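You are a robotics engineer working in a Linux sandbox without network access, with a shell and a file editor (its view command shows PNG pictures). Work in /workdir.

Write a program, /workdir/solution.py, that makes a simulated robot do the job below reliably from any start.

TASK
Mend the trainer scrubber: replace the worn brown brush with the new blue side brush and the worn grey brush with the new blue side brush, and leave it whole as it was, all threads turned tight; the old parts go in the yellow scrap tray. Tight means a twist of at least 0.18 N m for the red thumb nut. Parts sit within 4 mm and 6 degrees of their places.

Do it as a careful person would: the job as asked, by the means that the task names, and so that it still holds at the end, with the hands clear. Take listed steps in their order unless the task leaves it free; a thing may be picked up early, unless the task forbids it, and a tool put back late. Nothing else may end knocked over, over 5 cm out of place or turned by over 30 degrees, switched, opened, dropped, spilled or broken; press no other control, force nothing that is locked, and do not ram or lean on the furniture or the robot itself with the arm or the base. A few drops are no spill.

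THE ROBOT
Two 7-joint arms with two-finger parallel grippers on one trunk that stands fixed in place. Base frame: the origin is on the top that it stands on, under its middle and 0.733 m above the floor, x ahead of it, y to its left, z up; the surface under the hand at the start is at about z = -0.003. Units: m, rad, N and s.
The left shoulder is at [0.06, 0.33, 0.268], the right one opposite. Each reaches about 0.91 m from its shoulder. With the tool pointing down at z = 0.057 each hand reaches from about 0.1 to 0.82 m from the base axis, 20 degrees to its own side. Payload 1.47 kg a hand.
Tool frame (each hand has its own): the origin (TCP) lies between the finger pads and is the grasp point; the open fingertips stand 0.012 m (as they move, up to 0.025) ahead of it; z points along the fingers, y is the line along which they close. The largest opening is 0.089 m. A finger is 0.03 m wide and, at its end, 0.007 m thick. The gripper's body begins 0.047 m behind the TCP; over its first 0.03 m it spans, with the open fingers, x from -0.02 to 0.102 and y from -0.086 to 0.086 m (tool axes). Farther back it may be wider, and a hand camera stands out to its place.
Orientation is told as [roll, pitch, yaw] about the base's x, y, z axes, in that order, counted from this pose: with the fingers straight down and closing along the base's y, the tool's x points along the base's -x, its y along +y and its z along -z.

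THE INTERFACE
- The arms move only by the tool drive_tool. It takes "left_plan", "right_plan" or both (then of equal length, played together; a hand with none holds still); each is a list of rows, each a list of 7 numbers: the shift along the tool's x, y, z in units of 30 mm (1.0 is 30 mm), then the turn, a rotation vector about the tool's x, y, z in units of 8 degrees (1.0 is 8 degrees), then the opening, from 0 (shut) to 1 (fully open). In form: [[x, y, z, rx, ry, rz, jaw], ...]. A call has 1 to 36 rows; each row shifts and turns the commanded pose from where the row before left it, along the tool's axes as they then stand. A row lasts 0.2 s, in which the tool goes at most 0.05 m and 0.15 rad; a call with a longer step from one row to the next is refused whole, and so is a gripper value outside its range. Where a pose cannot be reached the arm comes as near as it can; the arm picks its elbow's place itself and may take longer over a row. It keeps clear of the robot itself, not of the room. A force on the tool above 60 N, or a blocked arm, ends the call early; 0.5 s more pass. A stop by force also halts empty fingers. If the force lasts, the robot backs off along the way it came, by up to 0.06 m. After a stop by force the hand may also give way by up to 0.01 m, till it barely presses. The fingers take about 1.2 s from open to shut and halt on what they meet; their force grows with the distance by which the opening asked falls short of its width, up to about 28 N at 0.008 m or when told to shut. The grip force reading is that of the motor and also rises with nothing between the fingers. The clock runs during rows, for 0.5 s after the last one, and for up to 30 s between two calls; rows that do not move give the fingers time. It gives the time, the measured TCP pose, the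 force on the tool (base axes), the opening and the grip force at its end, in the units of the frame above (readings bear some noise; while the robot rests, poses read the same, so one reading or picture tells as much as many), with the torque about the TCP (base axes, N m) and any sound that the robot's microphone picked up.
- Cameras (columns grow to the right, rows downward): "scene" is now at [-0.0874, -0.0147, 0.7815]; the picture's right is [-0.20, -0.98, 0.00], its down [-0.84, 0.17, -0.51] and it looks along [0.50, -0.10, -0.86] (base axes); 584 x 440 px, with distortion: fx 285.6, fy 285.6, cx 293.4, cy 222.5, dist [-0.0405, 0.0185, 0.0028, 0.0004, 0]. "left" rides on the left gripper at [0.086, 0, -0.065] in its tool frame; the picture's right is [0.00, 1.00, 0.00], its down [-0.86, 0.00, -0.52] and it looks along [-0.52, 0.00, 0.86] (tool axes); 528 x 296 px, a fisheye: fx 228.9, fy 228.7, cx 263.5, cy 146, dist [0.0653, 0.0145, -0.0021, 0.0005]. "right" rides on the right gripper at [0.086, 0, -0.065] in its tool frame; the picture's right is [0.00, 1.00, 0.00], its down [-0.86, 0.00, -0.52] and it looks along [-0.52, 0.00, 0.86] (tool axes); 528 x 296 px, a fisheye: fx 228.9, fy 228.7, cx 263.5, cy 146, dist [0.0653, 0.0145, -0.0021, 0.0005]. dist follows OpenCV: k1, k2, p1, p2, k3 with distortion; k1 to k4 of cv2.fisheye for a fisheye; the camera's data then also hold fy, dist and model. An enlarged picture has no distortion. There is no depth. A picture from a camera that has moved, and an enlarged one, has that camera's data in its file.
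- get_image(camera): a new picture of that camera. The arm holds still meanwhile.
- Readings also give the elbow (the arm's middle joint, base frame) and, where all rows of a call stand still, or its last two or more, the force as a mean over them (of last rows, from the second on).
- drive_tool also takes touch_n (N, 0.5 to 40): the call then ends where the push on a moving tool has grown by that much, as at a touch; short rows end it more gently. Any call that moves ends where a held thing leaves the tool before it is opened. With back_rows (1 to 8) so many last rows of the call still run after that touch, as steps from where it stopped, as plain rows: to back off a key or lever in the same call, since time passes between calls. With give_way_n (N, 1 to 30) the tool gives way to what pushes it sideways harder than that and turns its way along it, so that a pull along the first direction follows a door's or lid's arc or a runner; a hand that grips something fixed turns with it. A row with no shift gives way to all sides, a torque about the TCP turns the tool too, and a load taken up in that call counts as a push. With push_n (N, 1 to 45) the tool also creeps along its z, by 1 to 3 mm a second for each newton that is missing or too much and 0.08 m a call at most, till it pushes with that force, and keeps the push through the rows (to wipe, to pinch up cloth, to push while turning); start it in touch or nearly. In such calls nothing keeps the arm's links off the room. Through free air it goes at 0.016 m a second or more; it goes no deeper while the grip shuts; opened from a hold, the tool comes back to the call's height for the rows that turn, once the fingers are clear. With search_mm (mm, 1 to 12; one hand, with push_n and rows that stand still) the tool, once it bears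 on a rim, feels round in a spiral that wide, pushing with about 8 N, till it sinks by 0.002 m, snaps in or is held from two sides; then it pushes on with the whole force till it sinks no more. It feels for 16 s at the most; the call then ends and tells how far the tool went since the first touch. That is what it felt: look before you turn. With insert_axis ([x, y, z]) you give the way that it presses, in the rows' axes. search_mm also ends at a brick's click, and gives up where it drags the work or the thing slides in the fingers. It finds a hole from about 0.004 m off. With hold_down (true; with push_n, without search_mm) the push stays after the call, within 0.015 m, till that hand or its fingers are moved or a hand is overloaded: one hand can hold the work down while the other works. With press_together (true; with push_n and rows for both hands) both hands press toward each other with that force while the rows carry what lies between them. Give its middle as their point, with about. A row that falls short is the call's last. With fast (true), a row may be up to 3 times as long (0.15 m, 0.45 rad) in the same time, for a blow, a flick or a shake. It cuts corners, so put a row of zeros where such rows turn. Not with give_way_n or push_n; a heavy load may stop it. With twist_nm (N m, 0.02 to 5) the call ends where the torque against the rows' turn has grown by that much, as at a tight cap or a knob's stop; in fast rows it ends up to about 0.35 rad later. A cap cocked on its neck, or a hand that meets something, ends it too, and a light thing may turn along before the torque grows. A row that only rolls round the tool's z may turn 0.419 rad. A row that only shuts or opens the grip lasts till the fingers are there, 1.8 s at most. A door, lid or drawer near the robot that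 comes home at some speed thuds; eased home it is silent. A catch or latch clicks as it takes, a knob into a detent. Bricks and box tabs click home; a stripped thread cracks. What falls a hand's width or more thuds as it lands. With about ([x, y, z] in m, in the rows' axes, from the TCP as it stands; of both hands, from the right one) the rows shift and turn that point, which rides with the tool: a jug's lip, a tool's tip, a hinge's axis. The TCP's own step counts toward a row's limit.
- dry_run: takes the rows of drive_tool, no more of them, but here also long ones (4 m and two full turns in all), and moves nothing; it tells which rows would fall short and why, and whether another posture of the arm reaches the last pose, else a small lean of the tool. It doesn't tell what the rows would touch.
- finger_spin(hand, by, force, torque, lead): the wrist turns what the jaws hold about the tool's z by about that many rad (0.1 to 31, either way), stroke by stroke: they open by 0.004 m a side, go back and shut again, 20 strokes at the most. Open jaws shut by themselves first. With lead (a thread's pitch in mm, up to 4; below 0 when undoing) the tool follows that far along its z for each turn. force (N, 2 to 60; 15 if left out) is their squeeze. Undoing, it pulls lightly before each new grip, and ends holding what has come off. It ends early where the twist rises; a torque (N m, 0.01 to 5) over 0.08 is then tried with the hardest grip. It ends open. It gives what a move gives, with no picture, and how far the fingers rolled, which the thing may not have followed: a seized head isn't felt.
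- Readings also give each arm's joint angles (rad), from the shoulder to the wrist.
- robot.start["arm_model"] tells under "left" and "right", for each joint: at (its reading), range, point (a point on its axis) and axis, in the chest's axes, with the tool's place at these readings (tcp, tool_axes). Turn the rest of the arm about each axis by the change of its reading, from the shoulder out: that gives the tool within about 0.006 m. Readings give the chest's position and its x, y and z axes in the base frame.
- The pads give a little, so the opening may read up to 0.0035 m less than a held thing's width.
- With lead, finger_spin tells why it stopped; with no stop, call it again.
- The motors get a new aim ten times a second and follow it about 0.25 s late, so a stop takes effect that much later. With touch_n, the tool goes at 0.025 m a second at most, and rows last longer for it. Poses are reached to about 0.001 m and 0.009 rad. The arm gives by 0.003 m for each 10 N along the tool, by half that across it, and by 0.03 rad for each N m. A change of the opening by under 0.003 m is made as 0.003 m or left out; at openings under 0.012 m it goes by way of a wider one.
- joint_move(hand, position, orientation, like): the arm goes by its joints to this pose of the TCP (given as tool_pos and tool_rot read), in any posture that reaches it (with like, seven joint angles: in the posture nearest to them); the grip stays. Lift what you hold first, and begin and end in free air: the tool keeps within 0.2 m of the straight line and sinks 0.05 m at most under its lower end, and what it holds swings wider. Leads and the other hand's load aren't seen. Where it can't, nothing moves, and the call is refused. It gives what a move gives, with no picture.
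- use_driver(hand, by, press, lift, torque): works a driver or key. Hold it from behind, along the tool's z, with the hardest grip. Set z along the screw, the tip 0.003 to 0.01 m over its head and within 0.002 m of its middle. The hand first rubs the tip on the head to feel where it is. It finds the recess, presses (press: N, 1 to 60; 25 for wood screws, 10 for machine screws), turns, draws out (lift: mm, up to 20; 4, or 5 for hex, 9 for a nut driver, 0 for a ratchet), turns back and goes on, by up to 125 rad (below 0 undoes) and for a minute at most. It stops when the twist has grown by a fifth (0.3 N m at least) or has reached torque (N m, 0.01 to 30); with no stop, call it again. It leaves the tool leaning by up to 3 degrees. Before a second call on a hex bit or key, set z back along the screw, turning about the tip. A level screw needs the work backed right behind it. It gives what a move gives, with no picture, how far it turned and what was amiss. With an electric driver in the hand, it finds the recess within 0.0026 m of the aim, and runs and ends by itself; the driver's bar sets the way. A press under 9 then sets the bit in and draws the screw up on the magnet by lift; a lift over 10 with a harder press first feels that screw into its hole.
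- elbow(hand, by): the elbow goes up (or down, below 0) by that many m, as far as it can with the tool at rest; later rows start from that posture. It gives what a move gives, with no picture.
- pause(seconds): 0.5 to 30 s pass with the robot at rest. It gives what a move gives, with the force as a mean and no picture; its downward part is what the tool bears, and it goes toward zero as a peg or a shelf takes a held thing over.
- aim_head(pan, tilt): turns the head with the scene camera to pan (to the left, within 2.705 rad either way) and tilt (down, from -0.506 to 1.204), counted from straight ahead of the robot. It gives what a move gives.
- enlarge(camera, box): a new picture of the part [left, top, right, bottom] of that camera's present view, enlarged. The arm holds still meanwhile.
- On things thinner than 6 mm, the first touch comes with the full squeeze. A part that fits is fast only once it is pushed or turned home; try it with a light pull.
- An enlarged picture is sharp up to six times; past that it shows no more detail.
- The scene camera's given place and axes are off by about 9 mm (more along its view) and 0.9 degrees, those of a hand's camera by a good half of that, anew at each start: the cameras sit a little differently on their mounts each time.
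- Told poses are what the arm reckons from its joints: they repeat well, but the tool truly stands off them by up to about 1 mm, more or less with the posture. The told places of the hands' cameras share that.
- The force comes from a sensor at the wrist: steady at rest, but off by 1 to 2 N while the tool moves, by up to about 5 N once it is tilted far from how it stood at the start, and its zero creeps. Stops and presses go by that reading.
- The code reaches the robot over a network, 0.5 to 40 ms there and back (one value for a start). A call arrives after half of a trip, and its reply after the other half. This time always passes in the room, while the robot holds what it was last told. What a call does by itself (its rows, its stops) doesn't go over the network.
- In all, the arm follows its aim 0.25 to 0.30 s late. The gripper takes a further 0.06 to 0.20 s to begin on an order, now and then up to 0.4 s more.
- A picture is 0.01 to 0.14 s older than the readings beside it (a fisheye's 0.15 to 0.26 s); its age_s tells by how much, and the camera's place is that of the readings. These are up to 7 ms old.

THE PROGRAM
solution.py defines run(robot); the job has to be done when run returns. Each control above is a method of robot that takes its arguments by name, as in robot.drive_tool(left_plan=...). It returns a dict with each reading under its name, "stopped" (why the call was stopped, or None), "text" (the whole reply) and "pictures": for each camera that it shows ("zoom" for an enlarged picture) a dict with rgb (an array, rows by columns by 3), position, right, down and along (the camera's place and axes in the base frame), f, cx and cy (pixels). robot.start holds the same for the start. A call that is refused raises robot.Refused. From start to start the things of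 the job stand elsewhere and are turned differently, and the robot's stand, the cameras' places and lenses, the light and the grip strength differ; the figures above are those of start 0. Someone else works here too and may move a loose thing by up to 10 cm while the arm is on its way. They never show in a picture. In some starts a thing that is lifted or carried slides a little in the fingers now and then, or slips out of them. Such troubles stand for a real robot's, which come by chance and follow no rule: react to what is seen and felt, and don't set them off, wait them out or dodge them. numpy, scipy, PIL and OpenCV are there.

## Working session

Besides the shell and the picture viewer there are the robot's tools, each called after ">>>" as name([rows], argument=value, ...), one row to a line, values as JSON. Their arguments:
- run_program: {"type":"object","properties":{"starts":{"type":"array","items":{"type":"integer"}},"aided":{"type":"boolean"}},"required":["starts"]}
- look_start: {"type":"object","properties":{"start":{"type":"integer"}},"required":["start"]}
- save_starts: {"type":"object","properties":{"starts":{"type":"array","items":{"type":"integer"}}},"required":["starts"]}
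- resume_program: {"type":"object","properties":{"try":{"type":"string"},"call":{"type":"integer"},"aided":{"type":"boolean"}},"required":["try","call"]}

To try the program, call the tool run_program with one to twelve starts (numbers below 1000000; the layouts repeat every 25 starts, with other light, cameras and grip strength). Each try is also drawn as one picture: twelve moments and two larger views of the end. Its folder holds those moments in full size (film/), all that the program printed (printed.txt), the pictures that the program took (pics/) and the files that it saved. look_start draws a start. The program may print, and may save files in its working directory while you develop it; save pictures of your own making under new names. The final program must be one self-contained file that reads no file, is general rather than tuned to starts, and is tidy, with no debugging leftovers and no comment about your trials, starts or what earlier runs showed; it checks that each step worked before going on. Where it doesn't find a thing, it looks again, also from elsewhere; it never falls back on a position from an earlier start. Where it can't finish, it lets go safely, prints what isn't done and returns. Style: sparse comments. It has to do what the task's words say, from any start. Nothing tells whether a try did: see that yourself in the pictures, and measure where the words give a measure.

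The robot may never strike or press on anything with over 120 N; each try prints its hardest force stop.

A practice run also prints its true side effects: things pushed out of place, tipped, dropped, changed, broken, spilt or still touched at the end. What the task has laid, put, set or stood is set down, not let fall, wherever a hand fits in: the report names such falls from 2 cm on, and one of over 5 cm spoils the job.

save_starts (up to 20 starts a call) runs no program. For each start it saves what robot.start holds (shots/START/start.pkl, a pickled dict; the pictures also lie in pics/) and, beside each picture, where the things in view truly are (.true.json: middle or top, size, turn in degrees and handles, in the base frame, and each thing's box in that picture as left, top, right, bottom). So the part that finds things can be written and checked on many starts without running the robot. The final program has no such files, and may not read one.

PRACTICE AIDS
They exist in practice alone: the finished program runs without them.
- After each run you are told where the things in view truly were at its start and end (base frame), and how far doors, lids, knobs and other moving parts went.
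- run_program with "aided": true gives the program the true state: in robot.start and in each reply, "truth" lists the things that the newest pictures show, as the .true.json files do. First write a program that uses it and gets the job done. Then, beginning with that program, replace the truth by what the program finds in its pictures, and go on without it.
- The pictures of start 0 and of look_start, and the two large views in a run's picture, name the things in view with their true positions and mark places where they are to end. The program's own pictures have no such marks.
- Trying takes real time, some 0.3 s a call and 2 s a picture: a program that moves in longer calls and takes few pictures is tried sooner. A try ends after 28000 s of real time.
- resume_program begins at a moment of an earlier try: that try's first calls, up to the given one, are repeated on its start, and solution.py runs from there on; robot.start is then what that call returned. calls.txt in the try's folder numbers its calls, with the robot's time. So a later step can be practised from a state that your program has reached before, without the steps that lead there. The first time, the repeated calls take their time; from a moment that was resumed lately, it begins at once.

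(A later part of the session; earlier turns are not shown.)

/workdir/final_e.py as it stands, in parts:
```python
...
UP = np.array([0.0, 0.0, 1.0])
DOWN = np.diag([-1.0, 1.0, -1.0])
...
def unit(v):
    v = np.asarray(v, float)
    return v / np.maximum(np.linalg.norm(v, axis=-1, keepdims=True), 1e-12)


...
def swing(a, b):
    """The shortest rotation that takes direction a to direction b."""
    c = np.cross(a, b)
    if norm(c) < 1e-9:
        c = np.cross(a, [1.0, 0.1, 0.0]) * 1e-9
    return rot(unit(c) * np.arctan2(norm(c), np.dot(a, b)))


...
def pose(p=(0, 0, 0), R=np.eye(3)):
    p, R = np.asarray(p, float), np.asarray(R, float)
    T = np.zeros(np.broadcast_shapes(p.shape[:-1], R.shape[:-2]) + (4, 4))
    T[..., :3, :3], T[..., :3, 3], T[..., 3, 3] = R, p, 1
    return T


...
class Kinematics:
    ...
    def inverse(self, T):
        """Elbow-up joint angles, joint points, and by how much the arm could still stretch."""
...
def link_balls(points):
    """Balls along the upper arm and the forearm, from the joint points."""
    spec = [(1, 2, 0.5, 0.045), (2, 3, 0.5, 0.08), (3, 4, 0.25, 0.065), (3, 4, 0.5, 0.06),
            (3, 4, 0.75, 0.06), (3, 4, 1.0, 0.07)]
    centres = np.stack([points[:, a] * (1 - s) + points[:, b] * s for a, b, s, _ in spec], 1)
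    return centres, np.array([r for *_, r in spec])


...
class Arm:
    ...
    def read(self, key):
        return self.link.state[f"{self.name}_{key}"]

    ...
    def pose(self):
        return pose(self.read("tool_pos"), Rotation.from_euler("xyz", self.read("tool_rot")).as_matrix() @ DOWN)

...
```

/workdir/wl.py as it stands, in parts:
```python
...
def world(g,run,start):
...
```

```bash
cd /workdir; cat src/50*.py
```

```text
# ---------------------------------------------------------------- the work place

REST_REACH = 0.45


class Thing:
    """T is the pose of its middle, or of the underside for base and board; rod is -1, 1, or 0 if loose."""

    def __init__(self, kind, name, T=None, rod=0):
        self.kind, self.name, self.T, self.rod = kind, name, T, rod
        self.radius = {"nut": NUT_R, "new": BRUSH_R, "worn": WORN_R, "bar": BAR[1] / 2}.get(kind, 0.006)
        self.height = {"nut": NUT_H, "bar": BAR[2], "rod": STUD_Z, "tray": TRAY[2]}.get(kind, BRUSH_H)
        self.is_brush = kind in ("new", "worn")
        self.lost_at, self.cramped, self.to_turn = None, False, 0.0

    @property
    def at(self):
        return self.T[:3, 3]

    @property
    def top(self):
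        return apply(self.T, UP * self.height / 2)

    @property
    def upright(self):
        return self.T[2, 2] > 0.9

    def distance(self, points):
        if self.kind == "base":
            return np.minimum(box_distance(points, self.T, PLATE * [1, 1, 2]), box_distance(points, self.T, MAT))
        if self.kind == "tray":
            return np.maximum(box_distance(points, self.T, TRAY),
                              -box_distance(points, self.T @ pose(UP * 0.484), [*TRAY[:2] - 0.006, 1.0]))
        if self.kind in ("bar", "board"):
            return box_distance(points, self.T, BAR if self.kind == "bar" else BOARD * [1, 1, 2])
        return cylinder_distance(points, self.T, self.radius, self.height)

    def balls(self):
        if self.kind == "bar":
            return np.array([(x, 0, 0, 0.014) for x in np.linspace(-0.08, 0.08, 9)])
        if self.kind == "nut":
            return np.array([(0, 0, 0, NUT_R)])
        return np.array([(0, 0, z, self.radius + 0.002) for z in (-0.028, 0, 0.025)])


class Planner:
    """Knows what stands where, and finds poses and ways that keep clear of it."""

    def __init__(self, link):
        self.link = link
        self.arms = [Arm(link, "left"), Arm(link, "right")]
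        self.things, self.walls, self.shunned, self.bumps = [], [], [], []
        self.table, self.clutter, self.wary = -0.004, None, False
        self.board = Thing("board", "work board")

    def other(self, arm):
        return self.arms[arm is self.arms[0]]

    def parking(self, arm):
        turn = rot_z(arm.rest_heading)
        offset = [REST_REACH - 0.8 * arm.rest_rise, 0, 0.2 + arm.rest_rise]
        return pose(arm.kin.shoulder + turn @ offset, turn @ rot_z(np.pi) @ DOWN)

    @property
    def margin(self):
        """The berth that an arm gives the rest of the robot."""
        return 0.007 if any(thing.cramped for thing in self.things) else 0.02

    def headroom(self, points):
        d = points[..., 2] - self.table
        return d if self.board.T is None else np.minimum(d, self.board.distance(points))

    def distance(self, points, ignore=()):
        held = [a.load[0] for a in self.arms if a.load]
        mast = np.multiply.outer(np.interp(points[..., 2], [0.25, 0.7], [0, -0.16]), [1, 0])
        d = norm(points[..., :2] - mast) - 0.03 - self.margin
        for thing in self.things:
            if thing not in ignore and thing not in held and thing.T is not None:
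                d = np.minimum(d, thing.distance(points))
        if self.clutter is not None:
            clear = self.clutter.query(points, distance_upper_bound=0.2)[0] - 0.015
            for thing in self.things:
                if thing.cramped:
                    clear += 0.02 * (norm(points - thing.at) < 0.12)
            d = np.minimum(d, clear)
        for arm in self.arms:
            d = np.minimum(d, cylinder_distance(points, pose(arm.kin.shoulder * [1, 1, 0]), 0.075, 0.3))
        return d

    def distance_to_arms(self, arm, points, other_parked):
        other = self.other(arm)
        if not other_parked:
            return other.distance(points) - self.margin
        T = self.parking(other)
        return arm_distance(points, T, other.kin.inverse(T[None])[1], 0.03) - self.margin

    def judge(self, arm, poses, width, load=None, ignore=(), on_the_way=False):
        """Joint angles, stretch to spare and clearance for each pose; below zero where out of reach."""
        q, joints, spare = arm.kin.inverse(poses)
        room, ok = np.full(len(poses), -1.0), spare > 0.004
        if ok.any():
            fingers, body = hand_balls(width)
            balls = [fingers - [0, 0, 0, 0.008], body]
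            if load:
                carried = load[0].balls()
                balls.append(np.c_[apply(load[1], carried[:, :3]), carried[:, 3]])
            balls = np.vstack(balls)
            hand, (links, radii) = apply(poses[ok], balls[:, :3]), link_balls(joints[ok])
            points = np.concatenate([hand, links], 1)
            radii = np.r_[balls[:, 3], radii]
            d = np.minimum(self.distance(points, ignore), self.distance_to_arms(arm, points, not on_the_way)) - radii
            height, aslant = self.headroom(points), poses[ok, 2, 2:3] > -0.99
            floor = height - radii if on_the_way else np.where(height > 0.0075 * aslant, 3 * (height - radii), 0)
            own = cylinder_distance(hand, pose(arm.kin.shoulder), 0.09, 0.24) - balls[:, 3]
            room[ok] = np.min([d.min(1), floor.min(1), own.min(1)], 0)
        return q, spare, np.minimum(room, self.wall_room(poses, q, joints))

    def wall_room(self, poses, q, joints):
        room, outward = np.ones(len(poses)), unit((joints[:, 4] - joints[:, 0]) * [1, 1, 0])
        for normal, offset in self.walls:
            # An upper arm that leans back may be swung to either side.
            swung = 0.17 * np.maximum(-q[:, 1], 0) * (1 - (outward @ normal) ** 2)
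            room = np.minimum(room, 2 * (offset - joints[:, 3] @ normal - 0.1 - swung))
            room = np.minimum(room, offset - np.maximum(poses[:, :3, 3] @ normal, joints[:, 5] @ normal) - 0.05)
        return room

    def merit(self, arm, poses, width, load=None, ignore=()):
        """Above zero for poses that can be taken up, and 1 for those with ample room and reach."""
        q, spare, room = self.judge(arm, poses.reshape(-1, 4, 4), width, load, ignore)
        stretch = norm((apply(poses.reshape(-1, 4, 4), -0.247 * UP) - arm.kin.shoulder)[:, :2])
        terms = [(room - 0.006) / 0.025, (spare - 0.004) / 0.02, (2.8 - np.abs(q[:, 6])) / 0.5,
                 (np.abs(q[:, 5]) - 0.05) / 0.3, (stretch - 0.1) / 0.22]
        for T in (T for hand, T in self.shunned if hand is arm):
            apart = inv(T) @ poses.reshape(-1, 4, 4)
            terms[0][(norm(apart[:, :3, 3]) < 0.04) & (np.trace(apart, axis1=1, axis2=2) > 3.6)] = -1
        terms = np.minimum(terms, 1)
        return np.where(terms.min(0) > 0, 0.5 * (terms.min(0) + terms.mean(0)), -1).reshape(poses.shape[:-2])

    def sweep(self, arm, A, B, extra_turn, straight, step):
        """Poses from A to B, on a straight line or round the shoulder."""
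        def split(T):
            d, z = T[:3, 3] - arm.kin.shoulder, T[:3, 2]
            heading, lean = np.arctan2(d[1], d[0]), swing(-UP, z)
            spin = rotvec(lean.T @ T[:3, :3] @ DOWN)[2]
            return np.r_[heading, norm(d[:2]), d[2], spin, rotvec(lean) @ rot_z(heading)]

        def poses_at(s):
            v = a + s[:, None] * (b - a)
            p = arm.kin.shoulder + np.c_[v[:, 1] * np.cos(v[:, 0]), v[:, 1] * np.sin(v[:, 0]), v[:, 2]]
            if straight:
                p = A[:3, 3] + s[:, None] * (B[:3, 3] - A[:3, 3])
            return pose(p, rot((rot_z(v[:, 0]) @ v[:, 4:, None])[..., 0]) @ rot_z(v[:, 3]) @ DOWN)

        a, b = split(A), split(B)
        turn = wrap(b[3] - a[3])
        b[3] = a[3] + turn - extra_turn * 2 * np.pi * (1 if turn >= 0 else -1)
        fine = poses_at(np.linspace(0, 1, 21))
        steps = inv(fine[:-1]) @ fine[1:]
        n = int(np.ceil(20 * max(norm(steps[:, :3, 3]).max() / step, norm(rotvec(steps[:, :3, :3])).max() / 0.14)))
        return poses_at(np.linspace(0, 1, max(n, 1) + 1)[1:])

    def raised(self, arm, T, height):
        """The pose lifted to that height, and moved toward or from the shoulder as reach and room demand."""
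        if height <= T[2, 3]:
            return T
        rise = height - T[2, 3]
        inward = unit((arm.kin.shoulder - T[:3, 3]) * [1, 1, 0])
        options = shifted(T, UP * rise + np.outer([0, 0.25, -0.25, 0.5, -0.5, 0.8, 1.2], inward * rise))
        q, joints, spare = arm.kin.inverse(options)
        return options[np.argmax(np.where(spare > 0.008, np.minimum(self.wall_room(options, q, joints), 0.02), -1))]

    def safe_height(self, arm):
        """Loose things may have been moved: at this height the hand passes over them all."""
        return self.table + 0.16 + (arm.load[0].height * 0.6 if arm.load else 0)

    def note_bump(self, point):
        """Something unforeseen is there, so the loose things around must be looked for anew."""
        self.bumps.append(point)
        for thing in self.things:
            loose = thing.kind in ("nut", "bar", "new", "worn") and not thing.rod and thing.T is not None
            if loose and norm((thing.at - point)[:2]) < 0.18:
                thing.lost_at = thing.at

    def route(self, arm, goal):
        start, step = arm.aim, 0.025 if arm.load else 0.04

        def judge(poses):
            return self.judge(arm, poses, arm.width, arm.load, on_the_way=True)

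        ends = judge(np.array([start, goal]))[2]
        ends = np.clip(ends, -0.03, 0.03) - 0.004
        low, best = min(start[2, 3], goal[2, 3]), (-0.02, None)
        cruise = max(low, self.safe_height(arm)) if norm(goal[:2, 3] - start[:2, 3]) > 0.03 else low
        for height in np.r_[cruise + [0, 0.03, 0.06, 0.1, 0.14, 0.18, 0.23, 0.3], np.arange(cruise, low, -0.03) - 0.03]:
            A, B = self.raised(arm, start, height), self.raised(arm, goal, height)
            up = line(start, A, step) if A is not start else np.empty((0, 4, 4))
            down = line(B, goal, step) if B is not goal else np.empty((0, 4, 4))
            for extra_turn, straight in itertools.product((0, 1), (True, False)):
                across = self.sweep(arm, A, B, extra_turn, straight, step)
                poses = np.concatenate([up, across, down])
                q, _, room = judge(poses)
                wrist = np.abs(np.unwrap(np.r_[arm.joints[6], q[:, 6]]))
                if wrist[-1] > np.pi or wrist.max() > max(3.0, wrist[:2].max() + 0.1):
                    continue
                need = np.minimum(ends[0] + 0.4 * norm(across[:, :3, 3] - start[:3, 3]),
                                  ends[1] + 0.4 * norm(across[:, :3, 3] - goal[:3, 3]))
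                need = np.r_[[ends[0]] * len(up), np.minimum(need, 0.026), [ends[1]] * len(down)]
                margin = (room - need).min()
                if margin >= 0:
                    return poses
                best = max(best, (margin, poses), key=lambda option: option[0])
        return best[1]

    def travel(self, arm, goal, within=0.0015):
        other = self.other(arm)
        if norm(goal[:3, 3] - self.parking(arm)[:3, 3]) > 0.01:
            self.park(other)
            if abs(arm.joints[2]) > 1.4 and not arm.load:
                self.park(arm)
        way = self.route(arm, goal)
        if way is None and self.is_parked(other):
            other.rest_rise = 0.08
            self.park(other)
            way = self.route(arm, goal)
        if way is None:
            self.shunned.append((arm, goal))
            raise NoWay(f"there is no clear way for the {arm.name} arm")
        high = 1 + max(np.flatnonzero(way[:, 2, 3] > self.safe_height(arm) - 0.025), default=-1)
        stopped = arm.follow(way[:high], **({"touch_n": 10} if self.wary else {})) or arm.follow(way[high:], touch_n=8)
        self.wary = bool(stopped)
        if stopped:
            self.note_bump(arm.pose[:3, 3])
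            raise Trouble(f"the {arm.name} arm was stopped on its way: {stopped}")
        sag = arm.kin.inverse(goal[None])[1][0, 3] - arm.read("elbow")
        if norm(sag) > 0.07 and sag[2] > 0.005:
            self.link("elbow", hand=arm.name, by=float(sag[2] + 0.02))
        arm.home_in(goal, within)

    def is_parked(self, arm):
        return norm(arm.pose[:3, 3] - self.parking(arm)[:3, 3]) < 0.02

    def park(self, arm):
        if not self.is_parked(arm):
            self.travel(arm, self.parking(arm), 0.005)
        if abs(arm.joints[2]) > 1 and not arm.load:
            with contextlib.suppress(Trouble):
                self.link("joint_move", hand=arm.name, position=arm.read("tool_pos"), orientation=arm.read("tool_rot"),
                          like=arm.kin.inverse(arm.pose[None])[0][0].tolist())
                arm.aim = arm.pose
```

```bash
cd /workdir; ls runs/053_start266 runs/053_start266/film; ls runs/053_start266/pics | head -20; ls runs/053_start266/pics | grep -E '^(39|40|41)' | grep png; cat src/35*.py; grep -n "link_balls" -A12 src/20*.py | head -60
```

```text
runs/053_start266:
calls.txt
film
film.png
log.txt
pics
printed.txt
solution.py
world.pkl

runs/053_start266/film:
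00_0s.png
01_40s.png
02_82s.png
03_120s.png
04_162s.png
05_234s.png
06_362s.png
07_498s.png
08_652s.png
09_765s.png
10_897s.png
11_1008s.png
000_left.json
000_left.png
000_right.json
000_right.png
000_scene.json
000_scene.png
004_left.json
004_left.png
005_right.json
005_right.png
009_left.json
009_left.png
010_right.json
010_right.png
013_left.json
013_left.png
014_right.json
014_right.png
019_left.json
019_left.png
393_zoom.png
398_zoom.png
401_zoom.png
409_zoom.png
412_zoom.png
413_zoom.png
def stereo_points(views):
    """Points in the room, by a depth sweep over pictures from one hand at three places."""
    first = views[0]
    pixels = np.stack(np.meshgrid(*map(np.arange, first.size)), -1)
    rays = first.ray(pixels).astype(np.float32)
    central = (rays @ first.T[:3, 2] > np.cos(1.02)).astype(np.uint8)
    usable = [cv2.erode(central & ~view.hidden, np.ones((17, 17)), borderValue=0) for view in views]

    def mean(image):
        return cv2.blur(image, (9, 9))

    greys = [np.log(cv2.GaussianBlur(v.rgb.mean(2).astype(np.float32), (0, 0), 0.7) + 20) - 4.5 for v in views]
    level = mean(greys[0])
    spread = np.sqrt(np.maximum(mean(greys[0] ** 2) - level ** 2, 1e-6))
    depths = 1 / np.linspace(0.7, 4.2, 72)
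    scores = []
    for depth in depths:
        score = np.ones(central.shape, np.float32)
        for view, grey, mask in zip(views[1:], greys[1:], usable[1:]):
            at = cv2.resize(view.project(first.eye + cv2.resize(rays, None, fx=0.25, fy=0.25) * depth),
                            tuple(first.size)).astype(np.float32)
            moved = cv2.remap(grey, at, None, cv2.INTER_LINEAR)
            m = mean(moved)
            moved_spread = np.sqrt(np.maximum(mean(moved ** 2) - m * m, 1e-4))
            match = (mean(moved * greys[0]) - m * level) / (spread * moved_spread)
            score = np.minimum(score, match * cv2.remap(mask, at, None, cv2.INTER_NEAREST))
        scores.append(score)
    scores = np.array(scores)
    best, top = scores.argmax(0), scores.max(0)
    rival = np.where(np.abs(np.arange(len(depths))[:, None, None] - best) > 4, scores, -1).max(0)
    sure = (usable[0] > 0) & (top > 0.88) & (top - rival > 0.12) & (spread > 0.035)
    return (first.eye + rays * depths[best][..., None])[sure]


def solid(points):
    """Thins the points out and drops the strays."""
    cells, count = np.unique(np.round(points / 0.012).astype(int), axis=0, return_counts=True)
    points = cells[count >= 2] * 0.012
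    if not len(points):
        return points
    return points[cKDTree(points).query_ball_point(points, 0.04, return_length=True) >= 14]


71:def link_balls(points):
72-    """Balls along the upper arm and the forearm, from the joint points."""
73-    spec = [(1, 2, 0.5, 0.045), (2, 3, 0.5, 0.08), (3, 4, 0.25, 0.065), (3, 4, 0.5, 0.06),
74-            (3, 4, 0.75, 0.06), (3, 4, 1.0, 0.07)]
75-    centres = np.stack([points[:, a] * (1 - s) + points[:, b] * s for a, b, s, _ in spec], 1)
76-    return centres, np.array([r for *_, r in spec])
77-
78-
79-def arm_distance(points, T, joints, width):
80-    """How far the points are from an arm with these joint points and its tool at T."""
81:    (links,), radii = link_balls(joints)
82-    hand = np.vstack(hand_balls(width))
83-    centres = np.vstack([links, apply(T, hand[:, :3]), joints[0, 0]])
84-    gaps = cdist(points.reshape(-1, 3), centres) - np.r_[radii, hand[:, 3], 0.11]
85-    return gaps.min(1).reshape(points.shape[:-1])
86-
87-
88-class Link:
89-    """The robot's controls, with the newest readings kept."""
90-
91-    def __init__(self, robot):
92-        self.robot, self.state, self.at_rest = robot, dict(robot.start), True
93-
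```

View /workdir/runs/053_start266/film/07_498s.png

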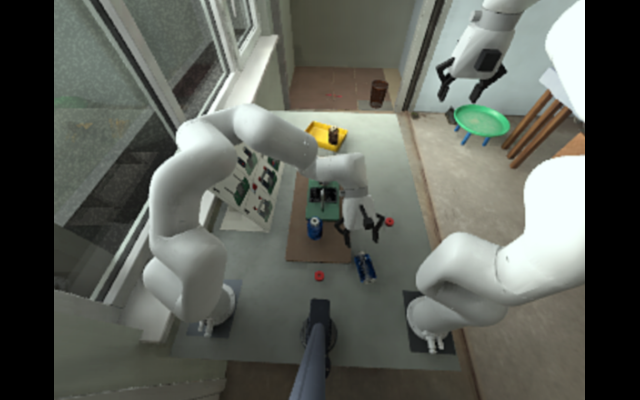

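View /workdir/runs/053_start266/pics/000_scene.png

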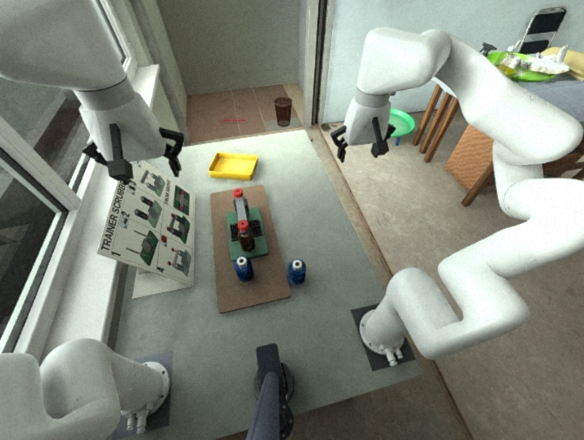

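```bash
cd /workdir; cat wl.py; sed -n 1,70p src/20*.py; grep -n "def survey" -B1 -A75 src/60*.py | head -150
```

```text
from util import *
def world(g,run,start):
    import numpy as np
    w=pickle.load(open(glob.glob(f'/workdir/runs/{run:03d}_start{start}/world.pkl')[0],'rb'))
    class R: 
        start=w['start']; Refused=KeyError
    m=g['Mender'](g['Link'](R))
    for t,(T,rod) in zip(m.things,w['things']): t.T,t.rod=T,rod
    m.board.T,m.table=w['board'],w['table']
    m.clutter=None if w['clutter'] is None else g['cKDTree'](w['clutter'])
    for a,h,M in zip(m.arms,w['rest'],w['mounts']): a.rest_heading=h; a.camera.mount=M; put(g,a,m.parking(a))
    m.scene.mount=w['mounts'][2]; m.find_walls()
    for d in w['over']:
        v=g['View'].__new__(g['View']); v.hidden=np.zeros(d['rgb'].shape[:2],np.uint8); v.__dict__.update(d); m.overviews.append(v)
    return m
def put(g,a,T,width=None):
    s=a.link.state; s[a.name+'_tool_pos']=T[:3,3]; s[a.name+'_tool_rot']=g['Rotation'].from_matrix(T[:3,:3]@g['DOWN']).as_euler('xyz')
    s[a.name+'_joint angles']=a.kin.inverse(T[None])[0][0]; a.aim=T
    if width is not None: s[a.name+'_gripper_width']=width
# ---------------------------------------------------------------- arms

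def tip_ahead(width):
    """How far the fingertips stand ahead of the TCP; the fingers swing on parallel links."""
    return 0.055 * np.sqrt(1 - ((width / 2 - 0.009) / 0.055) ** 2) - 0.030


def hand_balls(width):
    """Balls (x, y, z, radius) that cover the fingers, and balls that cover the rest of the hand."""
    h, t = width / 2, tip_ahead(width)
    fingers, body = [], [(0.086, 0, -0.070, 0.026), (0.06, 0, -0.105, 0.016), (0, 0, -0.072, 0.026),
                         (0, 0, -0.15, 0.046), (0, 0, -0.195, 0.048), (0, 0, -0.247, 0.06)]
    for s in (-1, 1):
        for x in (-0.0105, 0.0105):
            fingers += [(x, s * (h + 0.0035), t - 0.005, 0.005), (x * 0.7, s * (h + 0.007), t - 0.025, 0.008)]
        body += [(0, s * (h + 0.014), t - 0.048, 0.014), (0, s * (h + 0.026), t - 0.062, 0.017),
                 (0, s * (h / 2 + 0.031), t - 0.085, 0.02), (0, s * 0.028, -0.075, 0.026),
                 (0, s * 0.016, -0.11, 0.039)]
    return np.array(fingers), np.array(body)


class Kinematics:
    def __init__(self, model, chest):
        self.at, self.range = np.array(model["at"]), np.array(model["range"])
        self.point = apply(chest, model["point"])
        self.axis = unit(np.array(model["axis"]) @ chest[:3, :3].T)
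        self.cross = [np.cross(np.eye(3), a) for a in self.axis]
        self.tool = chest @ pose(model["tcp"], rot(rotvec(np.array(model["tool_axes"]).T)))
        self.shoulder = self.point[0]

    def forward(self, q):
        """Tool poses, joint points and joint axes for rows of joint angles."""
        d = (q - self.at)[:, :, None, None]
        R, t = np.tile(np.eye(3), (len(q), 1, 1)), np.zeros((len(q), 3))
        points, axes = [], []
        for i, K in enumerate(self.cross):
            points.append(R @ self.point[i] + t)
            axes.append(R @ self.axis[i])
            R = R @ (np.eye(3) + np.sin(d[:, i]) * K + (1 - np.cos(d[:, i])) * (K @ K))
            t = points[-1] - R @ self.point[i]
        return pose(t, R) @ self.tool, np.stack(points, 1), np.stack(axes, 1)

    def inverse(self, T):
        """Elbow-up joint angles, joint points, and by how much the arm could still stretch."""
        wrist = T[:, :3, 3] - 0.247 * T[:, :3, 2] - self.shoulder
        q = np.tile([0, -0.3, 0, 1.7, 0, 1.5, 0.0], (len(T), 1))
        q[:, 0] = np.arctan2(wrist[:, 1], wrist[:, 0]) * self.axis[0, 2]
        free, live = [0, 1, 3, 4, 5], np.flatnonzero(norm(wrist) < 0.73)
        solved = np.zeros(len(T), bool)
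        for _ in range(30):
            if not len(live):
                break
            F, points, axes = self.forward(q[live])
            z, goal = F[:, :3, 2], T[live, :3, 2]
            error = np.c_[T[live, :3, 3] - 0.2 * goal - (F[:, :3, 3] - 0.2 * z), 0.2 * (goal - z)]
            lever = (F[:, :3, 3] - 0.2 * z)[:, None] - points
            J = np.concatenate([np.cross(axes, lever), 0.2 * np.cross(axes, z[:, None])], 2)[:, free]
            dq = np.linalg.solve(J @ J.transpose(0, 2, 1) + 1e-4 * np.eye(5), J @ error[..., None])[..., 0]
            q[np.ix_(live, free)] += dq / np.maximum(1, np.abs(dq).max(1, keepdims=True) / 0.4)
            done = norm(error) < 5e-4
            solved[live[done]] = True
            live = live[~done]
        F, points, axes = self.forward(q)
        x, goal = F[:, :3, 0], T[:, :3, 0]
        q[:, 6] = np.arctan2(np.sum(np.cross(x, goal) * axes[:, 6], 1), np.sum(x * goal, 1))
        solved &= np.all(((q > self.range[:, 0] + 0.04) & (q < self.range[:, 1] - 0.04))[:, :6], 1)
        longest = norm(self.point[3] - self.shoulder) + norm(self.point[4] - self.point[3])
        return q, points, np.where(solved, longest - norm(points[:, 4] - self.shoulder), -1.0)
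```

```bash
cd /workdir; cat src/60*.py
```

```text
# ---------------------------------------------------------------- finding things

class Lookout(Planner):
    """Finds the parts and keeps track of them."""

    def __init__(self, link):
        super().__init__(link)
        self.scene, self.overviews, self.inspector = Camera(link, "scene"), [], None
        self.shots, self.cloud = {}, np.empty((0, 3))
        self.base, self.tray = Thing("base", "scrubber"), Thing("tray", "scrap tray")
        self.bar = Thing("bar", "tie bar", rod=1)
        self.rods = {rod: Thing("rod", "rod", rod=rod) for rod in (-1, 1)}
        self.nuts = [Thing("nut", "first thumb nut", rod=-1), Thing("nut", "second thumb nut", rod=1)]
        self.worn = [Thing("worn", "worn brown brush", rod=-1), Thing("worn", "worn grey brush", rod=1)]
        self.new = [Thing("new", "first blue brush"), Thing("new", "second blue brush")]
        self.things = [self.base, self.tray, self.bar, *self.rods.values(), *self.nuts, *self.worn, *self.new]

    def seat(self, thing, rod):
        """The part's pose when it sits in its place on that rod."""
        foot = {"nut": SEAT_Z, "bar": SHOULDER_Z, "rod": 0}.get(thing.kind, PLATE[2])
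        return self.base.T @ pose([0 if thing is self.bar else rod * ROD_X, 0, foot + thing.height / 2])

    def set_base(self, T):
        self.base.T, self.table = T, T[2, 3] - BOARD[2]
        for thing in self.things:
            if thing.rod:
                thing.T = self.seat(thing, thing.rod)

    def level(self, point):
        """The height of the table, the board or the scrubber's base under the point."""
        height = self.table
        for T, size in (self.board.T, BOARD), (self.base.T, PLATE), (self.base.T, MAT * [1, 1, 0.5]):
            over = np.all(np.abs(apply(inv(T), point)[..., :2]) < size[:2] / 2, -1)
            height = np.where(over, T[2, 3] + size[2], height)
        return height

    def masked(self, view, thing=None):
        """Hides the arms in the picture, and whatever else might be taken for that part."""
        rivals = {"nut": ["nut"], "new": ["new"], "worn": ["worn", "new"], "tray": ["worn"]}
        rivals = rivals.get(thing and thing.kind, [])
        for arm in self.arms:
            view.hide(arm.distance)
            if arm.load:
                arm.load[0].T = arm.pose @ arm.load[1]
        for other in self.things:
            if other.kind in rivals and other is not thing and other.T is not None and other.lost_at is None:
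                view.hide(other.distance)
        if thing in self.worn:
            view.hide(lambda points: box_distance(points, self.base.T, MAT) - 0.003)
        return view

    def gaze(self, point):
        d = point - self.scene.expect().eye
        self.link("aim_head", pan=float(np.clip(np.arctan2(d[1], max(d[0], 0.05)), -1.5, 1.5)),
                  tilt=float(np.clip(np.arctan2(-d[2], norm(d[:2])), 0, 1.2)))
        return self.masked(self.scene.wide())

    def head_sweep(self):
        for arm in self.arms:
            self.park(arm)
        return [self.gaze(rot_z(pan) @ [0.4, 0, 0]) for pan in (0.9, -0.9, 0)]

    def fly_over(self, lean, places):
        """Pictures from both hands at those places, high over the table."""
        def move_both(goals):
            ways = [line(arm.aim, goal, 0.04) for arm, goal in zip(self.arms, goals)]
            rows = np.arange(max(map(len, ways)))
            plans = {f"{arm.name}_plan": arm.rows(way[np.minimum(rows, len(way) - 1)])
                     for arm, way in zip(self.arms, ways)}
            if self.link("drive_tool", **plans)["stopped"]:
                raise Trouble("the arms were stopped while looking round")
            for arm in self.arms:
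                arm.aim = arm.pose

        turns = [rot([0, lean, 0]) @ rot_z(0.2 * arm.side) @ DOWN for arm in self.arms]
        move_both([pose([*arm.aim[:2, 3], max(arm.aim[2, 3], 0.47)], R) for arm, R in zip(self.arms, turns)])
        shots = []
        for x, y, z in places:
            move_both([pose([x, y * arm.side, z], R) for arm, R in zip(self.arms, turns)])
            shots.append([self.masked(arm.camera.wide()) for arm in self.arms])
        return dict(zip(self.arms, zip(*shots)))

    def map_clutter(self):
        """Keeps those points that belong to no known thing as things to stay clear of."""
        self.clutter = None
        points = solid(self.cloud[(self.cloud[:, 2] > self.table + 0.045) & (self.distance(self.cloud) > 0.04)])
        self.clutter = cKDTree(points) if len(points) else None

    def look_round(self):
        far = self.fly_over(0, [(0.47, 0.17, 0.48), (0.425, 0.245, 0.49), (0.385, 0.165, 0.5)])
        near = self.fly_over(0.27, [(0.385, 0.17, 0.51), (0.34, 0.245, 0.52), (0.3, 0.165, 0.51)])
        self.cloud = np.vstack([stereo_points(views) for views in (*far.values(), *near.values())])
        self.shots = {arm: [*near[arm], far[arm][0]] for arm in self.arms}
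        self.overviews = [view for views in self.shots.values() for view in views]
        self.map_clutter()
        if not (self.find_scrubber(self.overviews + [self.scene.expect()]) or self.find_scrubber(self.head_sweep())):
            raise Trouble("the scrubber was not found")
        self.map_clutter()
        self.find_walls()
        for arm in self.arms:
            self.choose_rest(arm)

    def measure_scrubber(self):
        for arm in self.arms:
            self.park(arm)
        for arm in self.arms:
            self.calibrate(arm)
            for view in self.shots[arm]:
                view.T = view.told @ arm.camera.mount
        self.inspect(arm)
        self.set_base(shifted(self.base.T, UP * (self.feel(arm, self.bar.T @ pose(UP * BAR[2] / 2)) - self.bar.top[2])))
        self.tell_ends(self.inspect(arm))
        self.park(arm)
        self.calibrate_scene()

    def find_loose_things(self):
        for thing in (self.tray, *self.new):
            self.search(thing, self.overviews)
        self.map_clutter()

    def find_scrubber(self, views):
        found = [scrubber_sighting(view, self.table + BOARD[2]) for view in views]
        likely, T = max(found, key=lambda option: option[0])
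        if likely > 0.3:
            self.set_base(T if self.base.T is None else facing(T, self.base.T))
        return likely > 0.3

    def find_walls(self):
        """Where the room rises beside the work, a bare wall may stand nearer still, even next to a shoulder."""
        for normal in np.outer([1, -1], self.base.T[:3, 1]) if self.clutter else ():
            far = self.clutter.data @ normal
            far = far[far > self.base.at @ normal + 0.5]
            if len(far) > 40:
                shoulder = max(arm.kin.shoulder @ normal for arm in self.arms)
                self.walls.append((normal, max(np.percentile(far, 10) - 0.12, shoulder + 0.13)))

    def choose_rest(self, arm):
        """An idle hand waits over the strip that the work is laid out on, away from the walls."""
        def aside(point):
            return abs(apply(inv(self.base.T), point)[1])

        limit = max(aside(arm.kin.shoulder) + 0.02, 0.32)
        arm.rest_heading = min(-arm.side * np.linspace(0, 0.6, 13),
                               key=lambda h: max(aside(arm.kin.shoulder + rot_z(h) @ [REST_REACH, 0, 0]), limit))

    def sight_nut(self, camera, near):
        """A close picture of the standing nut near that point, and where its middle seems to be."""
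        view = camera.zoom(near, 0.04)
        guesses = [near] + [T[:3, 3] for _, T in sightings(view, "nut", near[2] - NUT_H / 2)]
        fits = [standing_fit(view, nut_edges, pose(guess)) for guess in guesses if norm(guess - near) < 0.05]
        T, score = max(fits, key=lambda fit: fit[1])
        if score < 0.35:
            raise Trouble("a thumb nut was not where it was expected")
        return view, T[:3, 3]

    def calibrate(self, arm):
        """Feels how high the nearer nut stands, and learns from pictures of it how the hand's camera sits."""
        def ease(nut):
            reachable = self.merit(arm, arm.above(nut.at + UP * 0.055, np.array([-1.6, 1.54])), SPAN).min() > 0
            return reachable - abs(norm((nut.at - arm.kin.shoulder)[:2]) - 0.5)

        nut, arm.jaw = max(self.nuts, key=ease), SPAN
        self.travel(arm, arm.above(nut.at + UP * 0.12, -1.6))
        found = sightings(arm.camera.wide(), "nut", nut.at[2] - NUT_H / 2, nut.at)
        centre = min((T[:3, 3] for _, T in found), key=lambda p: norm(p - nut.at), default=nut.at)
        sights = []
        for wrist, *offset in ((-1.6, 0, 0, 0.055), (1.54, 0, 0, 0.055), (1.2, 0.05, 0.08, 0.075),
                               (0, 0.02, 0, 0.16), (-0.8, 0.03, -0.08, 0.075)):
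            optional = len(sights) >= 2
            rolls = np.linspace(-3, 3, 11) if optional else np.zeros(1)
            options = arm.above(centre, wrist + rolls) @ pose(-np.array(offset))
            merit = self.merit(arm, options, SPAN)
            if merit.max() > 0 or not optional:
                self.travel(arm, options[np.argmax(np.minimum(merit, 0.7) - 0.05 * np.abs(rolls))])
                sights.append(self.sight_nut(arm.camera, centre))
        centre = (sights[0][1] + sights[1][1]) / 2
        centre[2] = self.feel(arm, pose(centre + UP * NUT_H / 2)) - NUT_H / 2
        centre += arm.camera.calibrate([(*sight, centre) for sight in sights], 0.02)
        self.set_base(shifted(self.base.T, centre - nut.at))

    def feel(self, arm, top):
        """Touches the top with the fingertips; gives its height."""
        arm.jaw = 0.014
        options = top @ pose(UP * (tip_ahead(arm.jaw) + 0.018), rot_z([0, np.pi]) @ DOWN)
        self.travel(arm, options[np.argmin(np.abs(arm.kin.inverse(options)[0][:, 6]))], 0.001)
        if not arm.shift(-UP * 0.04, 0.0016, touch_n=3.5):
            raise Trouble("the hand touched nothing where it should")
        self.link.settle()
        height = arm.pose[2, 3] - tip_ahead(arm.width)
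        arm.shift(UP * 0.04)
        return height

    def calibrate_scene(self):
        view, sights = self.gaze(self.base.at), []
        for nut in self.nuts:
            with contextlib.suppress(Trouble):
                sights.append((*self.sight_nut(self.scene, nut.at), nut.at))
        self.scene.calibrate(sights, 0)
        view.T = view.told @ self.scene.mount
        self.overviews.append(view)
        under = shifted(self.base.T, -UP * BOARD[2]) @ pose(R=rot_z(np.linspace(-0.1, 0.1, 11)))
        self.board.T = edge_search(view, lambda eye: slab_edges(eye, BOARD), under, 0.04, 0.002)

    def tell_ends(self, view):
        """Turns the base's axes so that the brown brush is on the first rod."""
        def brownness(brush):
            bristles = np.vstack([ring(0.02, z, 24) for z in (0, 0.015, 0.03)])
            bristles = bristles[bristles[:, 1] * np.sign(apply(inv(brush.T), view.eye)[1]) > 0.016]
            r, _, b = sample(view.rgb, view.project(apply(brush.T, bristles))).mean(0)
            return r / b

        if brownness(self.worn[0]) < brownness(self.worn[1]):
            self.set_base(self.base.T @ pose(R=rot_z(np.pi)))

    def scrubber_edges(self, eye):
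        plate = slab_edges(eye)
        edges = [plate[plate[:, 1] * eye[1] > 0]]
        for thing in self.things:
            covered = {"rod": any(nut.rod == thing.rod for nut in self.nuts), "new": self.bar.rod, "worn": self.bar.rod}
            if thing.rod and not covered.get(thing.kind):
                offset = apply(inv(self.base.T), self.seat(thing, thing.rod)[:3, 3])
                edges.append(EDGES[thing.kind](eye - offset) + np.r_[offset, 0, 0, 0])
        return np.vstack(edges)

    def inspect(self, arm):
        """Measures where the scrubber stands now."""
        for widely in False, True, False, True:
            options = np.array([self.base.T @ pose([x, 0, STUD_Z], rot_z(yaw) @ DOWN) @ pose([-0.02, 0, -0.085])
                                for x in (0, -0.04, 0.04) for yaw in (-1.57, 1.57, -1.1, 1.1, -2.0, 2.0)])
            arm.jaw = SPAN
            self.travel(arm, options[np.argmax(self.merit(arm, options, SPAN) - 0.02 * (np.arange(len(options)) // 2))])
            T = self.base.T
            if widely:
                turned = T @ pose(R=rot_z(np.linspace(-0.6, 0.6, 41)))
                T = edge_search(arm.camera.wide(), self.scrubber_edges, turned, 0.1, 0.003)
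            view = arm.camera.zoom(T[:3, 3] + UP * 0.06, 0.14)
            T = edge_search(view, self.scrubber_edges, T @ pose(R=rot_z(np.linspace(-0.1, 0.1, 15))), 0.02, 0.001)
            T, score = edge_fit(view, self.scrubber_edges, T, [0.01, 0.01, 0, 0, 0, 0.05])
            if score > (0.4 if widely else 0.3):
                self.set_base(T)
                self.refine_base(arm)
                for thing in self.things:
                    if thing.kind in EDGES and not thing.rod and thing.T is not None and thing.lost_at is None:
                        thing.rod = self.rod_through(thing, thing.T)
                self.inspector = arm
                return view
            if widely:
                self.find_scrubber(self.head_sweep())
        raise Trouble("the scrubber was not made out")

    def refine_base(self, arm):
        """Goes by the studs, or by the nuts that hide them."""
        with contextlib.suppress(Trouble):
            ends = []
            for rod in self.rods:
                nut = next((nut for nut in self.nuts if nut.rod == rod), None)
                ends.append(self.sight_nut(arm.camera, nut.at)[1] if nut else self.sight_stud(arm, rod))
            d, centre = ends[1] - ends[0], np.mean(ends, 0)
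            if abs(norm(d[:2]) - 2 * ROD_X) < 0.002:
                self.set_base(pose([*centre[:2], self.base.at[2]], rot_z(np.arctan2(d[1], d[0]))))

    def sight_stud(self, arm, rod):
        view = arm.camera.zoom(self.rods[rod].top, 0.03)
        T = edge_search(view, stud_edges, [self.rods[rod].T], 0.0025, 0.0003)
        T, score = edge_fit(view, stud_edges, T, [0.002, 0.002, 0, 0, 0, 0], 0.0006)
        if score < 0.35:
            raise Trouble("a stud was not where it was expected")
        return T[:3, 3]

    def look_at(self, point, distance):
        """Brings the hand that gets there best to where its camera sees the point."""
        options = []
        for arm, lean in itertools.product(self.arms, (0, 0.3, 0.6, 0.9)):
            outward = rot(rot_z(arm.heading(point)) @ [0, -lean, 0])
            wrists = np.linspace(-2.4, 2.4, 7)
            poses = pose(point, outward @ arm.above(point, wrists)[:, :3, :3]) @ pose([0, 0, -distance])
            merit = self.merit(arm, poses, SPAN)
            worth = merit - 0.4 * lean - 0.02 * np.abs(wrists) - 0.2 * norm(arm.pose[:3, 3] - point)
            options += [(w, arm, T) for w, T in zip(worth[merit > 0], poses[merit > 0])]
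        if not options:
            raise Trouble("no hand gets near enough to look")
        _, arm, T = max(options, key=lambda option: option[0])
        arm.jaw = SPAN
        self.travel(arm, T, 0.005)
        return arm

    def is_another(self, thing, point):
        alike = self.new + self.worn if thing.is_brush else self.nuts if thing in self.nuts else []
        return any(t is not thing and t.T is not None and norm(t.at - point) < 1.3 * t.radius for t in alike)

    def suspects(self, thing, views):
        """Where the pictures agree that such a part may be, the likeliest place first."""
        level = self.table + 0.006 * (thing is not self.tray)
        found = [s for view in views for s in sightings(view, thing.kind, level)]
        found = [(1 / (1 + (misfit / 0.002) ** 2), T) for misfit, T in found
                 if not self.is_another(thing, T[:3, 3]) and norm(T[:3, 3] - self.base.at) < 0.75]
        while found:
            T = max(found, key=lambda s: s[0] + sum(w for w, T in found if norm(T[:3, 3] - s[1][:3, 3]) < 0.02))[1]
            found = [s for s in found if norm(s[1][:3, 3] - T[:3, 3]) > 0.05]
            yield T

    def search(self, thing, views=()):
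        """Looks closely wherever the part may be, until it is found."""
        def guesses():
            if thing.lost_at is not None:
                yield shifted(last, (thing.lost_at - last[:3, 3]) * [1, 1, 0])
            if last is not None:
                yield last
            if thing.kind in COLOUR:
                yield from itertools.islice(self.suspects(thing, views), 3)
                yield from itertools.islice(self.suspects(thing, self.head_sweep()), 3)
            for x, y in (-0.25, 0), (0.25, 0), (0, -0.18), (0, 0.12), (-0.3, -0.2), (0.3, -0.2):
                yield self.base.T @ pose([x, y, 0.02])

        last = thing.T
        for guess in guesses():
            thing.T = last
            with contextlib.suppress(Trouble):
                spot = np.r_[guess[:2, 3], self.table + 0.04]
                near_scrubber = self.base.distance(spot) < 0.1
                arm = self.look_at(spot, 0.22 if near_scrubber or thing.kind in ("bar", "tray") else 0.17)
                thing.T = guess
                if self.measure(arm, thing):
                    thing.lost_at = None
                    return
        thing.T = last
        raise Trouble(f"the {thing.name} was not found")

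    def measure(self, arm, thing):
        """Updates the part's pose from the hand's camera; tells whether it was seen."""
        if thing is self.tray:
            return self.measure_tray(arm)
        if thing is self.bar:
            return self.measure_bar(arm)
        for guess in self.candidates(arm, thing):
            T = self.close_fit(arm, thing, guess) if guess[2, 2] > 0.9 else None
            if T is None and not self.rod_through(thing, guess):
                T = self.stance_fit(arm, thing, guess)
            if T is not None and not self.is_another(thing, T[:3, 3]) and self.is_borne(thing, T):
                thing.T, thing.rod = T, self.rod_through(thing, T)
                return True
        return False

    def is_borne(self, thing, T):
        """Tells a real part from a printed one, which seems to float or to be sunk in the table."""
        foot = T[:3, 3] - UP * (thing.height / 2 if T[2, 2] > 0.9 else thing.radius)
        if self.rod_through(thing, T) or -0.012 < foot[2] - self.table < BOARD[2] + 0.016:
            return True
        return any(t.distance(foot) < 0.016 for t in self.things if t is not thing and t.T is not None)

    def rod_through(self, thing, T):
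        for rod in self.rods:
            off = inv(self.seat(thing, rod)) @ T
            in_line = abs(off[0, 0] if thing is self.bar else off[2, 2]) > 0.99 and norm(off[:2, 3]) < 0.004
            if in_line and T[2, 3] - thing.height / 2 < self.base.at[2] + STUD_Z - 0.002:
                return rod
        return 0

    def candidates(self, arm, thing):
        """Rough poses for the part, the likeliest first."""
        T = thing.T
        if thing.upright:
            yield T
        view = self.masked(arm.camera.wide(), thing)
        level = T[2, 3] - thing.height / 2 if self.rod_through(thing, T) else self.level(thing.at)
        found = [T for _, T in sightings(view, thing.kind, level, thing.at)]
        if thing.kind == "nut":
            found += touching_nuts(view, level)
        found = [T for T in found if not self.is_another(thing, T[:3, 3]) and norm((T[:3, 3] - thing.at)[:2]) < 0.3]
        yield from sorted(found, key=lambda T: norm((T[:3, 3] - thing.at)[:2]))[:4]

    def close_fit(self, arm, thing, T):
        view = arm.camera.zoom(apply(T, UP * thing.height / 2), 0.115 if thing is self.bar else 0.04)
        T, score = standing_fit(view, EDGES[thing.kind], T)
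        return T if score > 0.46 else None

    def stance_fit(self, arm, thing, T):
        """Tells from a close picture whether the part stands or lies, and which way."""
        view = self.masked(arm.camera.zoom(T[:3, 3], thing.height / 2 + 0.035), thing)
        misfit, T = next(iter(sightings(view, thing.kind, self.level(T[:3, 3]), T[:3, 3])), (1, None))
        if T is not None and T[2, 2] > 0.9:
            return self.close_fit(arm, thing, T)
        if misfit > (0.004 if thing.is_brush else 0.0013):
            return None
        if not thing.is_brush:
            return T
        ends, scores = T @ pose(R=rot([[0, 0, 0], [np.pi, 0, 0]])) @ pose(UP * 0.002), []
        for end in ends:
            along = end @ pose(np.outer(np.linspace(-0.006, 0.006, 13), UP))
            hub = edge_search(view, lying_edges, along, [0, 0.004], 0.0008)
            scores.append(edge_fit(view, lying_edges, hub, [0.002, 0.002, 0.002, 0.02, 0.02, 0])[1])
        return ends[np.argmax(scores)]

    def measure_bar(self, arm):
        T = self.close_fit(arm, self.bar, self.bar.T) if self.bar.upright and self.bar.lost_at is None else None
        if T is None:
            heights = self.table + np.array([0.016, 0.028, 0.045, 0.07, 0.095, 0.12, 0.145])
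            fits = []
            for guess in bar_sightings(self.masked(arm.camera.wide()), self.bar.at, heights):
                view = arm.camera.zoom(guess[:3, 3], 0.12)
                fits += [fallen_bar_fit(view, guess), sideways_bar_fit(view, guess, self.level(guess[:3, 3]))]
            T = max([(None, 0.5)] + [fit for fit in fits if self.bar_can_rest(fit[0])], key=lambda fit: fit[1])[0]
        if T is not None:
            self.bar.T, self.bar.rod = facing(T, self.bar.T), self.rod_through(self.bar, T)
        return T is not None

    def bar_can_rest(self, T):
        axis = apply(T, self.bar.balls()[:, :3])
        room = min(self.distance(axis, [self.bar, *self.rods.values()]).min(), self.headroom(axis).min())
        return -0.012 < room < 0.025 if T[2, 2] > 0.6 else room > 0.004

    def measure_tray(self, arm):
        view, level = self.masked(arm.camera.wide(), self.tray), self.table + TRAY[2] / 2
        hulls = [h for h in blobs(view, "yellow", 60) if norm(view.on_level(middle(h), level) - self.tray.at) < 0.22]
        if not hulls:
            return False
        hull, R = np.vstack(hulls), self.tray.T[:3, :3]
        guesses = [pose([*self.tray.at[:2], level], R),
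                   *pose(view.on_level(middle(hull), level), rot_z([0, -0.6, 0.6]) @ R)]
        fits = [outline_fit(view, hull, BODY["tray"], guess, [0.03, 0.03, 0, 0.3]) for guess in guesses]
        T, misfit = fits[np.argmin([misfit for _, misfit in fits] - np.array([0.001, 0, 0, 0]))]
        if misfit < 0.012:
            self.tray.T = T
        return misfit < 0.012

    def measure_load(self, arm):
        """Looks how the part sits in the fingers now."""
        thing, held = arm.load
        self.check_grip(arm, thing)
        shape, T, is_bar, view = EDGES[thing.kind], arm.pose @ held, thing is self.bar, arm.camera.expect()
        if T[2, 2] < 0.9 or not view.shows(view.project(apply(T, UP * thing.height / 2))):
            return False
        view = arm.camera.wide() if is_bar else arm.camera.zoom(apply(T, UP * (thing.height / 2 - 0.006)), 0.038)
        pitches = rot(np.outer([0, -0.04, 0.04, -0.08, 0.08] if is_bar else [0], arm.pose[:3, 1]))
        poses = [pose(T[:3, 3] - UP * slid, R @ T[:3, :3])
                 for slid in np.arange(-0.0015, min(thing.height, 0.028), 0.0015) for R in pitches]
        freedom = np.array([0.001, 0.001, 0.001, 0.004, 0.03 if thing.kind != "nut" else 0.015, 0.005 * is_bar])
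        stayed = edge_fit(view, shape, T, freedom, 0.0007)
        guess = edge_search(view, shape, poses, [0.01, 0.001], 0.0007)
        slid = edge_fit(view, shape, guess, freedom * [9, 1, 9, 1, 1, 1])
        T, score = slid if slid[1] > stayed[1] + 0.05 else stayed
        if score > 0.3:
            arm.load = thing, inv(arm.pose) @ T
        return score > 0.3

    def check_grip(self, arm, thing):
        if not -0.0045 < arm.width - 2 * thing.radius < 0.003:
            raise Trouble(f"the {thing.name} is not in the fingers as it should be")
```

```bash
cd /workdir; cat > /tmp/e.py <<'E'
import glob
exec(''.join(open(f).read() for f in sorted(glob.glob('/workdir/src/*.py'))))
from wl import *
m=world(globals(),53,266)
P=m.clutter.data
np.set_printoptions(precision=3,suppress=True,linewidth=150)
z=unit(np.array([0.628,-0.447,-0.637]))
T=pose([0.8772,0.0916,0.0981],swing(-UP,z)@DOWN)
q,J,sp=m.arms[0].kin.inverse(T[None]); print(q,J,sp)
L,r=link_balls(J); print(L, m.clutter.query(L[0])[0]-r)
import matplotlib; matplotlib.use('Agg')
E
PYTHONPATH=. python /tmp/e.py 2>&1 | tail -20
cat > /tmp/e2.py <<'E'
import glob
exec(''.join(open(f).read() for f in sorted(glob.glob('/workdir/src/*.py'))))
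from wl import *
m=world(globals(),53,266)
P=m.clutter.data
img=np.full((420,1000,3),255,np.uint8)
for p in P[np.argsort(P[:,2])]:
    c=cv2.applyColorMap(np.uint8([[np.clip(p[2]/0.35*255,0,255)]]),cv2.COLORMAP_JET)[0,0].tolist()
    cv2.circle(img,(int(250-p[1]*350),int(400-p[0]*350)),2,c,-1)
    if 0.1<p[1]<0.45: cv2.circle(img,(int(500+p[0]*480),int(400-p[2]*480)),2,c,-1)
z=unit(np.array([0.628,-0.447,-0.637]))
T=pose([0.8772,0.0916,0.0981],swing(-UP,z)@DOWN)
q,J,sp=m.arms[0].kin.inverse(T[None]); L,r=link_balls(J)
for p,rr in zip(L[0],r):
    cv2.circle(img,(int(250-p[1]*350),int(400-p[0]*350)),int(rr*350),(0,0,0),1)
    cv2.circle(img,(int(500+p[0]*480),int(400-p[2]*480)),int(rr*480),(0,0,0),1)
cv2.imwrite('pics/m.png',img)
E
PYTHONPATH=. python /tmp/e2.py; grep -n '^40[45] ' runs/053_start266/calls.txt | cut -c1-300
```

```text
Traceback (most recent call last):
  File "/tmp/e.py", line 2, in <module>
    exec(''.join(open(f).read() for f in sorted(glob.glob('/workdir/src/*.py'))))
    ~~~~^^^^^^^^^^^^^^^^^^^^^^^^^^^^^^^^^^^^^^^^^^^^^^^^^^^^^^^^^^^^^^^^^^^^^^^^^
  File "<string>", line 5, in <module>
ModuleNotFoundError: No module named 'cv2'
404:404 614.1 s drive_tool
405:405 617.7 s drive_toolTraceback (most recent call last):
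  File "/tmp/e2.py", line 2, in <module>
    exec(''.join(open(f).read() for f in sorted(glob.glob('/workdir/src/*.py'))))
    ~~~~^^^^^^^^^^^^^^^^^^^^^^^^^^^^^^^^^^^^^^^^^^^^^^^^^^^^^^^^^^^^^^^^^^^^^^^^^
  File "<string>", line 5, in <module>
ModuleNotFoundError: No module named 'cv2'
```

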